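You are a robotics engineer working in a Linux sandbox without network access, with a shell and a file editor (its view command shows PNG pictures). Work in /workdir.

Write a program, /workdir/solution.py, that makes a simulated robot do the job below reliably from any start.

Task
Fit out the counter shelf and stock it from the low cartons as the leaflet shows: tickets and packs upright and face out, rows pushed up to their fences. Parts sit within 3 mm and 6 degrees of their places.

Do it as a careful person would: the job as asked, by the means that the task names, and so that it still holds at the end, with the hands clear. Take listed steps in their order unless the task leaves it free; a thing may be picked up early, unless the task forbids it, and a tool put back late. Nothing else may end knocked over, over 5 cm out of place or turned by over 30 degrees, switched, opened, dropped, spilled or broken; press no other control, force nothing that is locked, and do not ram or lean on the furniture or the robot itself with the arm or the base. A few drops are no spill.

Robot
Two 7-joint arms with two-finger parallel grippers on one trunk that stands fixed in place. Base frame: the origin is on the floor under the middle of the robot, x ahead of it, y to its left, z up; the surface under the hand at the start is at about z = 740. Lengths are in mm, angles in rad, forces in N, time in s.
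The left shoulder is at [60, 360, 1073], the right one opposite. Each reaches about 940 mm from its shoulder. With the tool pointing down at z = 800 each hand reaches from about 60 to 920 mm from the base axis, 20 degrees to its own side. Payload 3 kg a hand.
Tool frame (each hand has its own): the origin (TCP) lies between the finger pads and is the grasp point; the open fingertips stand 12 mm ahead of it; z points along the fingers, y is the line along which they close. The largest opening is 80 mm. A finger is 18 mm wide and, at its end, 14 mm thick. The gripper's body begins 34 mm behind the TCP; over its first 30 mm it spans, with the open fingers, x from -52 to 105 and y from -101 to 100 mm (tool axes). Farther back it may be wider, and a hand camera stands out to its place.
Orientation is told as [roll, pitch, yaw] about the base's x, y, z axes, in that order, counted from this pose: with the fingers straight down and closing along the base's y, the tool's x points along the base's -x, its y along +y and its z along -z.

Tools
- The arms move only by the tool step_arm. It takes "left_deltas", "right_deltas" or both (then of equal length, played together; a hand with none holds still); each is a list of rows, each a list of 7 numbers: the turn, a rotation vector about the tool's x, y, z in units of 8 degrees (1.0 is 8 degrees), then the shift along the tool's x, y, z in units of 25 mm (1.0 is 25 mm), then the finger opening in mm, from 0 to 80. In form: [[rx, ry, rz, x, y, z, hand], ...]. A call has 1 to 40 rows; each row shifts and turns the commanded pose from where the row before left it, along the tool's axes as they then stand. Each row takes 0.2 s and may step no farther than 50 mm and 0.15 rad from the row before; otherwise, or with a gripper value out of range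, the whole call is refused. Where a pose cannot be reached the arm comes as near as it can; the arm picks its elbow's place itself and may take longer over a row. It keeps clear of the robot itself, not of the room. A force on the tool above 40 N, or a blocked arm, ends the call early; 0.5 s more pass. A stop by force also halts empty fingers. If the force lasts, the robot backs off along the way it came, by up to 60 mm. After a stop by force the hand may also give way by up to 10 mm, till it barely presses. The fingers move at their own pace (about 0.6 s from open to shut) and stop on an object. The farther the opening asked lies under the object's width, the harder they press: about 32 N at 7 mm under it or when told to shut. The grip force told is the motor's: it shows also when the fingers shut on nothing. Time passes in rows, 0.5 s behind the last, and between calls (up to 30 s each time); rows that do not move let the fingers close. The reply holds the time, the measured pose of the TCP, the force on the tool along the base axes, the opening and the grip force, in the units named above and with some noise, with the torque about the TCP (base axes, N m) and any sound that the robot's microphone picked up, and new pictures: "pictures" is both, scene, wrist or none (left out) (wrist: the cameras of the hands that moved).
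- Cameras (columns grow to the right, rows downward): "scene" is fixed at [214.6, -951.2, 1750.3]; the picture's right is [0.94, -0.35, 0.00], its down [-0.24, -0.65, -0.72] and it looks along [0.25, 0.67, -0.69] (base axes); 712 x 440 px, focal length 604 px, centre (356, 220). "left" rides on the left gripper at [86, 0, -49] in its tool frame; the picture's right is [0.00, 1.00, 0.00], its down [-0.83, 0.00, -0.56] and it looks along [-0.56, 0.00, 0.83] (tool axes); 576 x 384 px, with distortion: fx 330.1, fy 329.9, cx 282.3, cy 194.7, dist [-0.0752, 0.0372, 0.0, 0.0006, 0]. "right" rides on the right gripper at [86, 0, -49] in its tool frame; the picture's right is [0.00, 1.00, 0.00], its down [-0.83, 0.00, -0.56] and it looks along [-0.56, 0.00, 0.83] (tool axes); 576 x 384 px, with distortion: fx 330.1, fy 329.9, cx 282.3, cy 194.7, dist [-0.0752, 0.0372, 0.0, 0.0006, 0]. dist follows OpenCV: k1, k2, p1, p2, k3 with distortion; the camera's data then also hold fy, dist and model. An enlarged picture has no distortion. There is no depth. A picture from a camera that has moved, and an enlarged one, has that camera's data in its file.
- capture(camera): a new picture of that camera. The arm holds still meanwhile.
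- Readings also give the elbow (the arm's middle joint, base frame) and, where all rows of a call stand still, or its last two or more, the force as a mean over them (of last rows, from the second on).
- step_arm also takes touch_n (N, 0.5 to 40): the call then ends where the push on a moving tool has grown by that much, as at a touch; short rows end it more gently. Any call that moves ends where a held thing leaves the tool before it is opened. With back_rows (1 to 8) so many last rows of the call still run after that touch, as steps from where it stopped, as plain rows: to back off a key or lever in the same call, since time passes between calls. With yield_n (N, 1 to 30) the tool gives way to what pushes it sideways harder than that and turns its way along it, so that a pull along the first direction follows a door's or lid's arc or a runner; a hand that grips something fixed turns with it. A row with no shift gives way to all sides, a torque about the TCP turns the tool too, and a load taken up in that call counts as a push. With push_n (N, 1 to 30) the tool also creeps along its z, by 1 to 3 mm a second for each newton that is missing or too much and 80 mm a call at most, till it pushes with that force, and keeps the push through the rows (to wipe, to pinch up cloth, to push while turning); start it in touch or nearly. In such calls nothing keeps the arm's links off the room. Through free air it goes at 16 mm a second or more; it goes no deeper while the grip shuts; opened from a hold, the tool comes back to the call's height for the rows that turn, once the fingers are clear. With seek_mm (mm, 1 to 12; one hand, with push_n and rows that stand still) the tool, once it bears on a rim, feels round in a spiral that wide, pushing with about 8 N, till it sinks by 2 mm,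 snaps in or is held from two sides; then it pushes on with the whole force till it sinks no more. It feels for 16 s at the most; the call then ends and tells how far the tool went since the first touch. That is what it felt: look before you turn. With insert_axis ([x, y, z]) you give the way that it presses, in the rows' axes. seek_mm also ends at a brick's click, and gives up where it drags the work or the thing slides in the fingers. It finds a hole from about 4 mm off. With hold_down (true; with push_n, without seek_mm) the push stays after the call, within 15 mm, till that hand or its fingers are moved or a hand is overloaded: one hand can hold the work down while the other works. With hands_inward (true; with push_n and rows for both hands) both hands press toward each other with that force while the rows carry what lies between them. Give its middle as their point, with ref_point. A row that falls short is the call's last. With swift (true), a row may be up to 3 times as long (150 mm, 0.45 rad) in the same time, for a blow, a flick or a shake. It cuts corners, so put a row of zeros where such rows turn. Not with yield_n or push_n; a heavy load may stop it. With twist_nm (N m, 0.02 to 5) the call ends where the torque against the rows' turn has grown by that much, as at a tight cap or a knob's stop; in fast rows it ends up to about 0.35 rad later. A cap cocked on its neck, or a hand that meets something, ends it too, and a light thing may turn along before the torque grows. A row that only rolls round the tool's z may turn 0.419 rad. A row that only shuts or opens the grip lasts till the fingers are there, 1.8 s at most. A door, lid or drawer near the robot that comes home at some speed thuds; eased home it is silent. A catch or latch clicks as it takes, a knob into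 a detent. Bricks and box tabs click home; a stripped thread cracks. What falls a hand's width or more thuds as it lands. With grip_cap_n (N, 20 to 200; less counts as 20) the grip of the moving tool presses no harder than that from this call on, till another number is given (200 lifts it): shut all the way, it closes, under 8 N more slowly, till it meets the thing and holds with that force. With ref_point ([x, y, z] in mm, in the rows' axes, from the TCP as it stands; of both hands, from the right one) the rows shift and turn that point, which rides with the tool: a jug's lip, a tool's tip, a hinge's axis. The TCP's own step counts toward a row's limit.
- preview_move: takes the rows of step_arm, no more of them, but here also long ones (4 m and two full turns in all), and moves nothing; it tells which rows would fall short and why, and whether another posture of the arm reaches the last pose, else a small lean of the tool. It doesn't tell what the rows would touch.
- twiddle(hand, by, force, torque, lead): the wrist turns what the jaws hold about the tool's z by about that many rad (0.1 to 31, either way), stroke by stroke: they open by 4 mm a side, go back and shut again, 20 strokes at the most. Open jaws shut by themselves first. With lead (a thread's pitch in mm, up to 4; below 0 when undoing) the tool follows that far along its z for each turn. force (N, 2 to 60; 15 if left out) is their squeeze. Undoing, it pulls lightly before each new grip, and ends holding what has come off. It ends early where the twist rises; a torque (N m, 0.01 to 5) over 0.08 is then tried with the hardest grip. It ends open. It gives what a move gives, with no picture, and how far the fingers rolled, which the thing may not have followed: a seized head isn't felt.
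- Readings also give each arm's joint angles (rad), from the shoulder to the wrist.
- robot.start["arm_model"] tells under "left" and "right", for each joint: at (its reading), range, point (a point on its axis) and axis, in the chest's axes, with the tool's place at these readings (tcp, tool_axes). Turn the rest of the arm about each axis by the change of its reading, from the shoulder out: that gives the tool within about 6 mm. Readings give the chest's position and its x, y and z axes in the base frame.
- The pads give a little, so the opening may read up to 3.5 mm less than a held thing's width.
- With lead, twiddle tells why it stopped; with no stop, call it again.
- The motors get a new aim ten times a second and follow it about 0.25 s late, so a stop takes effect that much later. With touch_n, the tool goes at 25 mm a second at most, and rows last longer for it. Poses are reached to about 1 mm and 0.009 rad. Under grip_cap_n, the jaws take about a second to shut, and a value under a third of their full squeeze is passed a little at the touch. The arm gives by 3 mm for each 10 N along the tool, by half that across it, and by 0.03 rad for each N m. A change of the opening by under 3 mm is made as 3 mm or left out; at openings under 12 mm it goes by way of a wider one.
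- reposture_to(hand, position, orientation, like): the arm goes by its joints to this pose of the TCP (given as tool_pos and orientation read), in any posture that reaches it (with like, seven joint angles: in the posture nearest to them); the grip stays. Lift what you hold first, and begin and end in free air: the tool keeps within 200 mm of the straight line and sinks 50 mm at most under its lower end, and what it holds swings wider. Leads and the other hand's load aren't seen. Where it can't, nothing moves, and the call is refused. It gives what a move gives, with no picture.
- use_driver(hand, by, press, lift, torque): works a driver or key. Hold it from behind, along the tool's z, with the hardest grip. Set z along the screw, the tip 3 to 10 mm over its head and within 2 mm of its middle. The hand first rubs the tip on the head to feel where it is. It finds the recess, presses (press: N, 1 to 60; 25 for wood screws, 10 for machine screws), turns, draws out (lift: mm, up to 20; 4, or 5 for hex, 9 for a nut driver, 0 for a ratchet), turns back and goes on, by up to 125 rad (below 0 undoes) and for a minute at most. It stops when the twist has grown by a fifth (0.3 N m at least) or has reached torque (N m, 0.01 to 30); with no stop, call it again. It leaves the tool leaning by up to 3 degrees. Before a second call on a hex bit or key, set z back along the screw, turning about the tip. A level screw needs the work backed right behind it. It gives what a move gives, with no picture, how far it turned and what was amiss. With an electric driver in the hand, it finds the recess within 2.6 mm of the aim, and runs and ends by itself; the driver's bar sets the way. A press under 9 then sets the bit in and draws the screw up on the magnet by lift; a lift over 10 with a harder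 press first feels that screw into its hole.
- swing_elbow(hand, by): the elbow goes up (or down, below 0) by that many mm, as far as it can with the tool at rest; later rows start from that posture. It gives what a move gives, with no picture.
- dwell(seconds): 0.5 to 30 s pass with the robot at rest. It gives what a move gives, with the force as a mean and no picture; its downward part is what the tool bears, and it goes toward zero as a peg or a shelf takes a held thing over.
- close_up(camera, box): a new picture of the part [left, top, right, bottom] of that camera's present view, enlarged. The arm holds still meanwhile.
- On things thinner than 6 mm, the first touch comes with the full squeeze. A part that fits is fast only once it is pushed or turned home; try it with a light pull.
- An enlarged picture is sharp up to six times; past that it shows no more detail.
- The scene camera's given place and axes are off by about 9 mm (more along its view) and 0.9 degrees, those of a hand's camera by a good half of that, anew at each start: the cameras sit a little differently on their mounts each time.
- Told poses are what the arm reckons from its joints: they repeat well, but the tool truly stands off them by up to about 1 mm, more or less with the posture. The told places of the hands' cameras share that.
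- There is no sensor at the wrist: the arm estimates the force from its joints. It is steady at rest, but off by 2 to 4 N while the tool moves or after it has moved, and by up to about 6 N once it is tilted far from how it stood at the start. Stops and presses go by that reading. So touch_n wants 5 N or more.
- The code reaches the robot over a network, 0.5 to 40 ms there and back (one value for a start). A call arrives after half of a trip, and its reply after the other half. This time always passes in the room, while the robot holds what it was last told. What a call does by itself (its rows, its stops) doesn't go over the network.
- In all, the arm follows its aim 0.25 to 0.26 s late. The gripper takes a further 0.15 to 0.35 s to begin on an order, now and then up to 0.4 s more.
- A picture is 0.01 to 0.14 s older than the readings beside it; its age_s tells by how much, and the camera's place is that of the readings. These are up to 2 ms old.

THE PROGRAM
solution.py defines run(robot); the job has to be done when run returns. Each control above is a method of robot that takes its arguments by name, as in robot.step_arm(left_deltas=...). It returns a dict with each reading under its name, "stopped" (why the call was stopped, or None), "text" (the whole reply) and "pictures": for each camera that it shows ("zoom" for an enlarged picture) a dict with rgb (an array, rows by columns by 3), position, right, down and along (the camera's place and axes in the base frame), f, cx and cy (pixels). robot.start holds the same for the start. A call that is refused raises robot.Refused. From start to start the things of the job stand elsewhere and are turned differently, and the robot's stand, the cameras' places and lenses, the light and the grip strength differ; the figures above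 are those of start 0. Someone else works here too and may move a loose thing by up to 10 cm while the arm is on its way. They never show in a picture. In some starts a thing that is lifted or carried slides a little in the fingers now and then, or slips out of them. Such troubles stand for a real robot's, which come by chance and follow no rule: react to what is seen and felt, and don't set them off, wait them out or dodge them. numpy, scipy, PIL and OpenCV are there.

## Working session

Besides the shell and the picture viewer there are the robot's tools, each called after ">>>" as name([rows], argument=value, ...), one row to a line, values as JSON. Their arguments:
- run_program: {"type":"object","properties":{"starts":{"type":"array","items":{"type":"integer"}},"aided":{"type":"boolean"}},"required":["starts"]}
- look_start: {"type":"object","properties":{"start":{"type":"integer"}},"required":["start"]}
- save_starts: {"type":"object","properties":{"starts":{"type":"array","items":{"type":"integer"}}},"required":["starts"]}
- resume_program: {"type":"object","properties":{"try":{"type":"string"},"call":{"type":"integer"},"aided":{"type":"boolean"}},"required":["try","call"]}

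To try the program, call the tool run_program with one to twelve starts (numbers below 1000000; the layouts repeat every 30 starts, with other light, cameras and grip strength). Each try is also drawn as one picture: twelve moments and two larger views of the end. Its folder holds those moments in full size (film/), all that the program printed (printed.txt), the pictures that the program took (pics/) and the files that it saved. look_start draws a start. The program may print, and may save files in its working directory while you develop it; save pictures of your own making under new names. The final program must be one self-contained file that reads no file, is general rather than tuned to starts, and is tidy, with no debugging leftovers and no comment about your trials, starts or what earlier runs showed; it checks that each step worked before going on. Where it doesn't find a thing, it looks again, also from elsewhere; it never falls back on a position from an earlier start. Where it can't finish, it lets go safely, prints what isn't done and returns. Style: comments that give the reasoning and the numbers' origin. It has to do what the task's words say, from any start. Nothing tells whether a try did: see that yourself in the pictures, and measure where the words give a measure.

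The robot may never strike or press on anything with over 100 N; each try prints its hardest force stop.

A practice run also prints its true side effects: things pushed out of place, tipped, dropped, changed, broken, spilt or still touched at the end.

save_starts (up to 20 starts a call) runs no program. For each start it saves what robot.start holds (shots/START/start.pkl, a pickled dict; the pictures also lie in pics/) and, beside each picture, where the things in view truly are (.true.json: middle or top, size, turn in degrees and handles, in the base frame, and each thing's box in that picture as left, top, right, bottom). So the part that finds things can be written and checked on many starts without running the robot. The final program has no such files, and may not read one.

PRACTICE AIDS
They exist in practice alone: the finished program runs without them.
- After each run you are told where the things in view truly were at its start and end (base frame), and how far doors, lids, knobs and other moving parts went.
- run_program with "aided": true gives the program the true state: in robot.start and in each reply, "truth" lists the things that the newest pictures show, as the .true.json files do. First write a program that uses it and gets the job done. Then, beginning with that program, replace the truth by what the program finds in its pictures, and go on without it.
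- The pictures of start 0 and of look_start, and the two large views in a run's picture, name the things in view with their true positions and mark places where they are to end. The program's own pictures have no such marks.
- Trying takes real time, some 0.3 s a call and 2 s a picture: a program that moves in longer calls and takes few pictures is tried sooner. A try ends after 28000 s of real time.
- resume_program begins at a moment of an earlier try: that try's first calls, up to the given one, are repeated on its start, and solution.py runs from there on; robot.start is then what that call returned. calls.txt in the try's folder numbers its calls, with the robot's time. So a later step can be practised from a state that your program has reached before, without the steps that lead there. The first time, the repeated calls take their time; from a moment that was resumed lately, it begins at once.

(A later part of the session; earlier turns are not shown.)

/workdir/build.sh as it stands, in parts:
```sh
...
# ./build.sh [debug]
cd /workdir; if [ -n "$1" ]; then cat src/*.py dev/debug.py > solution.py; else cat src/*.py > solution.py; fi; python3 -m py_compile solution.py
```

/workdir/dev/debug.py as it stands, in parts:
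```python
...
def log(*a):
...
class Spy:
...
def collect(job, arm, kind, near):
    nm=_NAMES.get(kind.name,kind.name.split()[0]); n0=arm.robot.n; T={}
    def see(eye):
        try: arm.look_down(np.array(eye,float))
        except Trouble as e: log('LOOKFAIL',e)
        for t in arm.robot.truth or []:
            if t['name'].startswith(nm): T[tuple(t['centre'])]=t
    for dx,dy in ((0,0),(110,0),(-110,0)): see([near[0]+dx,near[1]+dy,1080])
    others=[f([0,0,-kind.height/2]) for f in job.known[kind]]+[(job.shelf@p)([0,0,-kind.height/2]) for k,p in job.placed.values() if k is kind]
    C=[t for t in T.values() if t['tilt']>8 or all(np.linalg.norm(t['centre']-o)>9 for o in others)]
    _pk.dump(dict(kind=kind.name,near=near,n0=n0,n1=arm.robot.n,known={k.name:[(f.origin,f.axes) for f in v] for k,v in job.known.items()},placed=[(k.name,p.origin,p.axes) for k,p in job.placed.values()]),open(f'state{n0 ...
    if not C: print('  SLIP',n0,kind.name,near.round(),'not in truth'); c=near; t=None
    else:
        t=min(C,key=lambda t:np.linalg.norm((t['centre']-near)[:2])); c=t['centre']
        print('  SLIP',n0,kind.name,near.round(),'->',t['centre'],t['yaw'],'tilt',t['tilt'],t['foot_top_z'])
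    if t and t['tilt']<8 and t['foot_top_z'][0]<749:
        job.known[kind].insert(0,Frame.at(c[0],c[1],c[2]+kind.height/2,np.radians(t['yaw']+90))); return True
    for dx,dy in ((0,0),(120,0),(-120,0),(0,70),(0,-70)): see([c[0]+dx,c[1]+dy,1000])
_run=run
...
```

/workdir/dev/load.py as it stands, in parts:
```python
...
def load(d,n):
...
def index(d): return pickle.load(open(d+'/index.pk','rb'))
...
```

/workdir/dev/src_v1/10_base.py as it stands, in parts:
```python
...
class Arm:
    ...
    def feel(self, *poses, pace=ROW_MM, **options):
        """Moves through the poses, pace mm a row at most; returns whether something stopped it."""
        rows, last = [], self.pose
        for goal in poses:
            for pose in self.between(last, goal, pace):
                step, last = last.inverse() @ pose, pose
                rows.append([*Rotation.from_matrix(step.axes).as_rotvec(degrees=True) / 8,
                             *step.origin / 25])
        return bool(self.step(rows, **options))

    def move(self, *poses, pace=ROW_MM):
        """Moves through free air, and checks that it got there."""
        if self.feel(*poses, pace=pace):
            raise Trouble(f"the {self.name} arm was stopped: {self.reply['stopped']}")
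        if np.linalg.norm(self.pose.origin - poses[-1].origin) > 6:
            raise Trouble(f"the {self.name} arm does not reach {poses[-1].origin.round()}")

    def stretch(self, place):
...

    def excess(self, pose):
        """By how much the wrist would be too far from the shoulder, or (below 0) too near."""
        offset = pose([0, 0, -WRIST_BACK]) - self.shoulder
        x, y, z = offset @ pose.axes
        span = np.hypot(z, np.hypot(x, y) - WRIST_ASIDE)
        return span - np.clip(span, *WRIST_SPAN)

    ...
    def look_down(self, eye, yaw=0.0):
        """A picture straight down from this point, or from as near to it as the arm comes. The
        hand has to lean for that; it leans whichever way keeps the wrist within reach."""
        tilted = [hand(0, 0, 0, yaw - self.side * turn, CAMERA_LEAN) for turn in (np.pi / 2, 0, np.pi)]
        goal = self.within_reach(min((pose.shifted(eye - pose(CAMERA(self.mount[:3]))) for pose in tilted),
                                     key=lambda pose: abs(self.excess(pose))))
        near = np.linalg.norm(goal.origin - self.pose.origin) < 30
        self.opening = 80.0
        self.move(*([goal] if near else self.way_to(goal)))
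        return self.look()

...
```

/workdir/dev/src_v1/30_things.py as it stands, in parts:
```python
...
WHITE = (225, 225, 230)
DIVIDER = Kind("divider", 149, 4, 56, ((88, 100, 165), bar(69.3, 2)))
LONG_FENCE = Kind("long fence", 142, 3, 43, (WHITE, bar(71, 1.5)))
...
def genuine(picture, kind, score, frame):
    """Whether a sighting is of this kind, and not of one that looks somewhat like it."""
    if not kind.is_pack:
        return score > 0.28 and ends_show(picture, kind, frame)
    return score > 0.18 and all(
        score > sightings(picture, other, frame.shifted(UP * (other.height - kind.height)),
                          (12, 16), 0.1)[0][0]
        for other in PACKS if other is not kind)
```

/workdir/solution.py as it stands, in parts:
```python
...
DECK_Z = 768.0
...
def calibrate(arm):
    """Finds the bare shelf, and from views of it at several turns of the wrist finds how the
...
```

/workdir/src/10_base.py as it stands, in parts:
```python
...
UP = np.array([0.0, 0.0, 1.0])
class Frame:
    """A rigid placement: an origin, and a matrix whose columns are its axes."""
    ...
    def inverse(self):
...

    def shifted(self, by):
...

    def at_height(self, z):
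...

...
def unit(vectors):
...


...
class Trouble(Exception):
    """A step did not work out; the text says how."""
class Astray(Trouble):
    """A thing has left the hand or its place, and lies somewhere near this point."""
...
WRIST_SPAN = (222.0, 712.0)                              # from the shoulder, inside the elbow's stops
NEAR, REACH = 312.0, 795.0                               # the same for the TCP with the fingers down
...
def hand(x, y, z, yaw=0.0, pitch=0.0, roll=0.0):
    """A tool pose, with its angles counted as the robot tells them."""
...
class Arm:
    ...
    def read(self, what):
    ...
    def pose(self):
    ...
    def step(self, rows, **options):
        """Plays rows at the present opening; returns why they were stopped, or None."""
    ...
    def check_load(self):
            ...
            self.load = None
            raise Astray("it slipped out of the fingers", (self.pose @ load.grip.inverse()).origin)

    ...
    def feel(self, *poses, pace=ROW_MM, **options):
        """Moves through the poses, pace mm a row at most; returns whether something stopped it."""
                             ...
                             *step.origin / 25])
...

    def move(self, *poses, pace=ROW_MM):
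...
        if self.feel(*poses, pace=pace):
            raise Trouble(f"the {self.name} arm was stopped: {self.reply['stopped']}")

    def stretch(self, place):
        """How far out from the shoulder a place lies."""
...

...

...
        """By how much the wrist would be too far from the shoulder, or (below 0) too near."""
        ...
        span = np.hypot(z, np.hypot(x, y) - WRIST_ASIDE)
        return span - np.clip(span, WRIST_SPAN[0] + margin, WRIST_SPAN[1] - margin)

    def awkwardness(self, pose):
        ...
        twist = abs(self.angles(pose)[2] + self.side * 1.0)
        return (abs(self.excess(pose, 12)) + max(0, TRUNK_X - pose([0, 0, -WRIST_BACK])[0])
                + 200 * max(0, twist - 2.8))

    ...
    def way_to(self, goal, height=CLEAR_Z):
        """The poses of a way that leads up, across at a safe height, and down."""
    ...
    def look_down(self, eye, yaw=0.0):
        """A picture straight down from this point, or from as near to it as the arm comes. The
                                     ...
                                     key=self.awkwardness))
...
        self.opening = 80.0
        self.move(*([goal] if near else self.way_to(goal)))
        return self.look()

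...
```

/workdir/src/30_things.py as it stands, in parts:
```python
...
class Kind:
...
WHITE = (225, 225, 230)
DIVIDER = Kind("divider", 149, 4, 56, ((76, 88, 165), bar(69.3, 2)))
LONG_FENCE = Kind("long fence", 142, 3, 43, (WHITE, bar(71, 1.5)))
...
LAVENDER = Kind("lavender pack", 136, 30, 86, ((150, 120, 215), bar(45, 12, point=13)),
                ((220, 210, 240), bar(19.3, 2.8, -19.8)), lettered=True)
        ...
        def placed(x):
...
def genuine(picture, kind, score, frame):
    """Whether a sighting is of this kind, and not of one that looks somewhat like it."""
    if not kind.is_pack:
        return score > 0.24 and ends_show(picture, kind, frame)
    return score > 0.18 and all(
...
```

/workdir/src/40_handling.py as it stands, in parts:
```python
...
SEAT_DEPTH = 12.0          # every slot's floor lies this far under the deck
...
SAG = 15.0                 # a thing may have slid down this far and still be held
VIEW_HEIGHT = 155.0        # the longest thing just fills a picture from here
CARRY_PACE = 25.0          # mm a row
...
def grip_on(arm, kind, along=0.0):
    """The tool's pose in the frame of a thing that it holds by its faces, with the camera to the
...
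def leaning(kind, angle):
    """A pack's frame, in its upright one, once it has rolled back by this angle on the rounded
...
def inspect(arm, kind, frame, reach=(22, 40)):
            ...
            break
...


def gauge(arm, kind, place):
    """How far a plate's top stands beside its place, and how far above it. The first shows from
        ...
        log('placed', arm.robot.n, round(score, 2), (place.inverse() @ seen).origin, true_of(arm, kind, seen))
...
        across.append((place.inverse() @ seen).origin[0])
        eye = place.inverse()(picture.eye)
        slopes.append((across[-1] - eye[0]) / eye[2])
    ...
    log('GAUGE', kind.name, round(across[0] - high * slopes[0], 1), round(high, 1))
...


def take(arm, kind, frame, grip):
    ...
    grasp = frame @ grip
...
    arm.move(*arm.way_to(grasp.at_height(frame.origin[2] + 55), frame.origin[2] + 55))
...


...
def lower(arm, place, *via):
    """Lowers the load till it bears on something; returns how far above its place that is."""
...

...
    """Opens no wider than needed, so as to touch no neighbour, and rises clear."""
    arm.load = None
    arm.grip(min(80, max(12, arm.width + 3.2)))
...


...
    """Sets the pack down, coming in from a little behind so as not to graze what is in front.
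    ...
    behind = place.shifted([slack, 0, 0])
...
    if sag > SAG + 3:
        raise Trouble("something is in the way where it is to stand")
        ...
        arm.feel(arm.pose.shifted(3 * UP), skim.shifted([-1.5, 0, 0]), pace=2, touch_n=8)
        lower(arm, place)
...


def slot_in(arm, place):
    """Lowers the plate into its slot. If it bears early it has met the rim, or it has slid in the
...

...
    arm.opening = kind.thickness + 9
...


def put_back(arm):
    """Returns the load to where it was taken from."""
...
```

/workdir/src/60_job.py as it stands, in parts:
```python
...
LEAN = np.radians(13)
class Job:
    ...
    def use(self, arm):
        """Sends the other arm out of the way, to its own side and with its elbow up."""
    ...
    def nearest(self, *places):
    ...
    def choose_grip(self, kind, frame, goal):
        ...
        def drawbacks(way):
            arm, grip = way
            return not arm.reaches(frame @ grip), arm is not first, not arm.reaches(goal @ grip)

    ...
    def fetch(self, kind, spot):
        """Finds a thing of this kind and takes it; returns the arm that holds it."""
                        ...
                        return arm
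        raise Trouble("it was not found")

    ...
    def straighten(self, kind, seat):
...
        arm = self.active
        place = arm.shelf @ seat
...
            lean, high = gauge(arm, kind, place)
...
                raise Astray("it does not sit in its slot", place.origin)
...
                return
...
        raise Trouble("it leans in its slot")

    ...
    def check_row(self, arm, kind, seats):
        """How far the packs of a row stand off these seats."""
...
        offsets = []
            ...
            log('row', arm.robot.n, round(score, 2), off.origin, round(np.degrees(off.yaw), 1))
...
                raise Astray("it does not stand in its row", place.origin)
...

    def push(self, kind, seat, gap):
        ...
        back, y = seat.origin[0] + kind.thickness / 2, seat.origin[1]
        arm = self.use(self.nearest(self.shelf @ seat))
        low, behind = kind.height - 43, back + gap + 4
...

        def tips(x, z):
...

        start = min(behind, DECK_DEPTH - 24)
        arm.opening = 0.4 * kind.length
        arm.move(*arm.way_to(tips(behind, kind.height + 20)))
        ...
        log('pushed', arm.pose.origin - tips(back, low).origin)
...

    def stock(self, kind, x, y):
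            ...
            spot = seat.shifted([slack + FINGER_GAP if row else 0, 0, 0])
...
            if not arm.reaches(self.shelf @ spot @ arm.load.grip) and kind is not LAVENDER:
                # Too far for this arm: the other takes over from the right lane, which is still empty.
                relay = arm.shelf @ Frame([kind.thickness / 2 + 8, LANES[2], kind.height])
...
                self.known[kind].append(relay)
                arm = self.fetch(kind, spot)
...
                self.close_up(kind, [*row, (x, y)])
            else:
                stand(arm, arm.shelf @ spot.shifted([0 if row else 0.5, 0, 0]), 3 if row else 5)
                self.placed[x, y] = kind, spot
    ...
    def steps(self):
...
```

```bash
cd /workdir && python3 - <<'EOF'
import re
def sub(f,a,b):
    s=open(f).read(); assert s.count(a)==1,(f,a,s.count(a)); open(f,'w').write(s.replace(a,b))
f='src/10_base.py'
sub(f,'''        return bool(self.step(rows, **options))
''','''        stopped = bool(self.step(rows, **options))
        if not stopped and np.linalg.norm(self.pose.origin - last.origin) > 6:
            raise Trouble(f"the {self.name} arm does not reach {last.origin.round()}")
        return stopped
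''')
sub(f,'''        """Moves through free air, and checks that it got there."""
''','''        """Moves through free air."""
''')
sub(f,'''        if np.linalg.norm(self.pose.origin - poses[-1].origin) > 6:
            raise Trouble(f"the {self.name} arm does not reach {poses[-1].origin.round()}")
''','')
sub(f,'''    def excess(self, pose):''','''    def excess(self, pose, margin=0.0):''')
sub(f,'''np.clip(span, *WRIST_SPAN)''','''np.clip(span, WRIST_SPAN[0] + margin, WRIST_SPAN[1] - margin)''')
sub(f,'''(abs(self.excess(pose)) + max(0,''','''(abs(self.excess(pose, 12)) + max(0,''')
sub(f,'''        near = np.linalg.norm(goal.origin - self.pose.origin) < 30
        self.opening = 80.0
        self.move(*([goal] if near else self.way_to(goal)))
''','''        step = self.pose.inverse() @ goal
        near = np.linalg.norm(step.origin) < 70 and step.axes[0, 0] > 0.98
        self.opening = 80.0
        self.move(*([goal] if near else self.way_to(goal)))
''')
f='src/30_things.py'
sub(f,'(88, 100, 165)','(76, 88, 165)')
sub(f,'score > 0.28 and ends_show','score > 0.24 and ends_show')
f='src/40_handling.py'
sub(f,'''    return frame if score > 0.35 and genuine(picture, kind, score, frame) else None''','''    return frame if score > 0.35 * kind.is_pack and genuine(picture, kind, score, frame) else None''')
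sub(f,'''        across.append((place.inverse() @ seen).origin[0])
''','''        if score < 0.12:
            raise Astray("it does not stand in its slot", place.origin)
        across.append((place.inverse() @ seen).origin[0])
''')
sub(f,'return across[0], 0','return across[0], high')
sub(f,'arm.opening = kind.thickness + 9','arm.opening = kind.thickness + (7 if kind.is_pack else 9)')
sub(f,'''def let_go(arm):
    """Opens no wider than needed, so as to touch no neighbour, and rises clear."""
    arm.load = None
    arm.grip(min(80, max(12, arm.width + 3.2)))
    arm.move(arm.pose.shifted(42 * UP), pace=7)
''','''def let_go(arm, *via):
    """Opens no wider than needed, so as to touch no neighbour, and rises clear."""
    arm.load = None
    arm.grip(min(80, max(12, arm.width + 3.2)))
    arm.move(*via, [arm.pose, *via][-1].at_height(arm.pose.origin[2] + 42), pace=7)
''')
sub(f,'''    carry(arm, behind.shifted([3, 0, 0]))
    sag = lower(arm, behind, [3, 0, SAG + 10])
''','''    carry(arm, behind.shifted([room, 0, 0]))
    sag = lower(arm, behind, [room, 0, SAG + 8])
''')
sub(f,'def stand(arm, place, slack=0.0):','def stand(arm, place, room, slack=0.0):')
sub(f,'''        lower(arm, place)
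    let_go(arm)


def slot_in''','''        lower(arm, place)
    if place.axes[0, 2] < 0.1:
        return let_go(arm)
    # Once the front finger is above the row, the rear one tips the leaning pack forward.
    above = (place @ arm.load.grip).shifted(max(15, sag) * UP)
    let_go(arm, *(above.shifted([-ahead, 0, ahead / 4]) for ahead in (0, 2, 4, 6)))


def slot_in''')
sub(f,'''def put_back(arm):''','''def nudge(arm, kind, place, lean):
    """Pushes a leaning plate's top slowly to its place with one finger, and no farther, or it
    would tip over to the other side. The tips stay above the lower plates beside it."""
    arm.opening = kind.thickness + 9
    start = place @ grip_on(arm, kind).at_height(7).shifted([lean, 0, 0])
    way = -place.axes[:, 0] * (lean + np.sign(lean) * 4.5)
    arm.move(*arm.way_to(start.shifted(15 * UP), place.origin[2] + 50))
    if not arm.feel(start, pace=6, touch_n=8):
        arm.feel(start.shifted(way), pace=1.2, touch_n=8)
    arm.move(start.shifted(0.7 * way + 2 * UP), start.shifted(0.7 * way + 25 * UP), pace=6)


def put_back(arm):''')
f='src/60_job.py'
s=open(f).read()
a=s.index('        """A slot has play'); b=s.index('        raise Trouble("it leans in its slot")')
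s=s[:a]+'''        """A slot has play, and a plate that is let go may tip over to one side of it."""
        arm = self.active
        place = arm.shelf @ seat
        for attempt in range(8):
            lean, high = gauge(arm, kind, place)
            if abs(high) > 6 or abs(lean) > 8:
                raise Astray("it does not sit in its slot", place.origin)
            if abs(lean) < 2.7 + 0.1 * attempt:
                return
            nudge(arm, kind, place, lean)
'''+s[b:]
open(f,'w').write(s)
sub(f,'''            return not arm.reaches(frame @ grip), arm is not first, not arm.reaches(goal @ grip)''','''            return not arm.reaches(frame @ grip), arm is not first, not arm.reaches(goal @ grip)''')
sub('src/10_base.py','''    def reaches(self, place):
        """Whether the hand, with its fingers down, can work at a place and above it."""
        return NEAR < self.stretch(place) < REACH
''','''    def reaches(self, pose):
        """Whether the hand can work in this pose and above it."""
        return NEAR < self.stretch(pose) < REACH and self.excess(pose) <= 0
''')
sub(f,'''        middle = arm.shelf(np.mean([seat.origin for seat in seats], 0))
        picture = arm.look_down(middle + VIEW_HEIGHT * UP)''','''        picture = arm.look_down(arm.shelf(seats[-1].origin) + VIEW_HEIGHT * UP)''')
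sub(f,'''        def tips(x, z):
            return arm.shelf @ hand(x, y, z, 0, 0.14) @ Frame([-9, 0, -12])

        low, behind = kind.height - 43, back + gap + 4
''','''        low, behind = kind.height - 43, back + gap + 4
        lean = 0.06 if arm.excess(arm.shelf @ hand(behind + 11, y, 100, 0, 0.14)) else 0.14

        def tips(x, z):
            return arm.shelf @ hand(x, y, z, 0, lean) @ Frame([-9, 0, -12])

''')
sub(f,'''        arm = self.use(self.nearest(self.shelf @ seat))

        low''','''        arm = self.use(self.nearest(self.shelf @ seat))
        low''')
sub(f,'''        arm.move(tips(back + 3, low), tips(back + 6, kind.height + 15), pace=12)''','''        arm.move(arm.pose.shifted([3, 0, 2]), arm.pose.shifted([6, 0, 58]), pace=12)''')
sub(f,'''            arm = self.fetch(kind, spot)
            if not arm.reaches(self.shelf @ spot @ arm.load.grip) and kind is not LAVENDER:''','''            leant = seat.shifted([0.3 * len(row), 0, 0]) @ leaning(kind, LEAN)
            leans = kind is LAVENDER and bool(row)
            arm = self.fetch(kind, leant.shifted([slack + 3, 0, 0]) if leans else spot)
            if not arm.reaches(self.shelf @ spot @ arm.load.grip) and kind is not LAVENDER:''')
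sub(f,'stand(arm, relay)','stand(arm, relay, 0)')
sub(f,'''            leant = arm.shelf @ seat.shifted([0.3 * len(row), 0, 0]) @ leaning(kind, LEAN)
            if kind is LAVENDER and row and not arm.excess(leant.shifted([slack + 3, 0, 0]) @ arm.load.grip):
                stand(arm, leant, slack)''','''            if leans and not arm.excess(arm.shelf @ leant.shifted([slack + 3, 0, 0]) @ arm.load.grip):
                stand(arm, arm.shelf @ leant, 3, slack)''')
sub(f,'''spot.shifted([0 if row else 0.5, 0, 0]))''','''spot.shifted([0 if row else 0.5, 0, 0]), 3 if row else 5)''')
sub(f,'''            if score < 0.3 or abs(off.yaw) > 0.2:''','''            if score < 0.22 or abs(off.yaw) > 0.2:''')
sub('dev/debug.py','for k,p in job.placed if k is kind','for k,p in job.placed.values() if k is kind')
sub('dev/debug.py','for k,p in job.placed])','for k,p in job.placed.values()])')
sub('dev/debug.py','((0,0),(90,0),(-90,0),(0,60),(0,-60))','((0,0),(120,0),(-120,0),(0,70),(0,-70))')
EOF
cat > dev/drops.py <<'EOF'
# ---- practice drops: the fingers open during chosen lifts
_rng=np.random.default_rng()
_carry=carry
DROP=dict(test=lambda arm:False)
def carry(arm, place):
    if not DROP['test'](arm): return _carry(arm, place)
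    kind, grip = arm.load.kind, arm.load.grip
    tallest = DECK_Z + (kind.height if kind.is_pack else DIVIDER.height - SEAT_DEPTH)
    up, *across, _ = arm.way_to(place @ grip, tallest + SAG + kind.height + grip.origin[2])
    full=up.origin[2]-arm.pose.origin[2]+15; h=_rng.uniform(45,full+15)
    at=up.shifted(min(0,h-full)*UP)
    if h>full: at=up.shifted(unit(across[-1].origin-up.origin)*(h-full)*3)
    arm.move(*([up] if h>full else []),at,pace=CARRY_PACE)
    arm.load=None; arm.opening=max(12,arm.width+5); arm.step([[0.]*6]*3)
    log('DROPPED',kind.name,round(h),round(full))
    raise Astray("it slipped out of the fingers (drop %d)"%h,(arm.pose@grip.inverse()).origin)
EOF
cat > dev/exp9.py <<'EOF'
def run(robot):
    job=Job(Spy(robot))
    for arm in job.arms:
        calibrate(job.use(arm)); job.shelf=arm.shelf
    chosen={int(_rng.integers(10)),int(_rng.integers(10,16)),int(_rng.integers(14,20))}
    done=set(); gone=set()
    for i,(step,kind,*where) in enumerate(job.steps()):
        for attempt in range(5):
            DROP['test']=lambda arm: i in chosen and i not in done and attempt<3
            log('=====',kind.name,where)
            try:
                step(kind,*where); break
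            except Trouble as trouble:
                arm=job.active; log('TROUBLE',trouble)
                if 'not found' in str(trouble) and kind in gone: break
                print(arm.robot.n,kind.name,where,str(trouble).replace('it slipped out of the fingers','slip'))
                if isinstance(trouble,Astray):
                    if not collect(job,arm,kind,trouble.near): done.add(i); gone.add(kind)
                    if 'slipped' not in str(trouble): break
                elif arm.load:
                    job.known[kind].insert(0,arm.load.home); put_back(arm)
                else:
                    let_go(arm)
                    if 'not found' in str(trouble): break
    job.use(None)
EOF
cat > dev/x.sh <<'EOF'
#!/bin/sh
# x.sh EXPFILE : build an experiment
cd /workdir; cat src/*.py dev/debug.py dev/resume.py dev/drops.py $1 > solution.py; python3 -m py_compile solution.py
EOF
dev/x.sh dev/exp9.py
```

```text
(no output)
```

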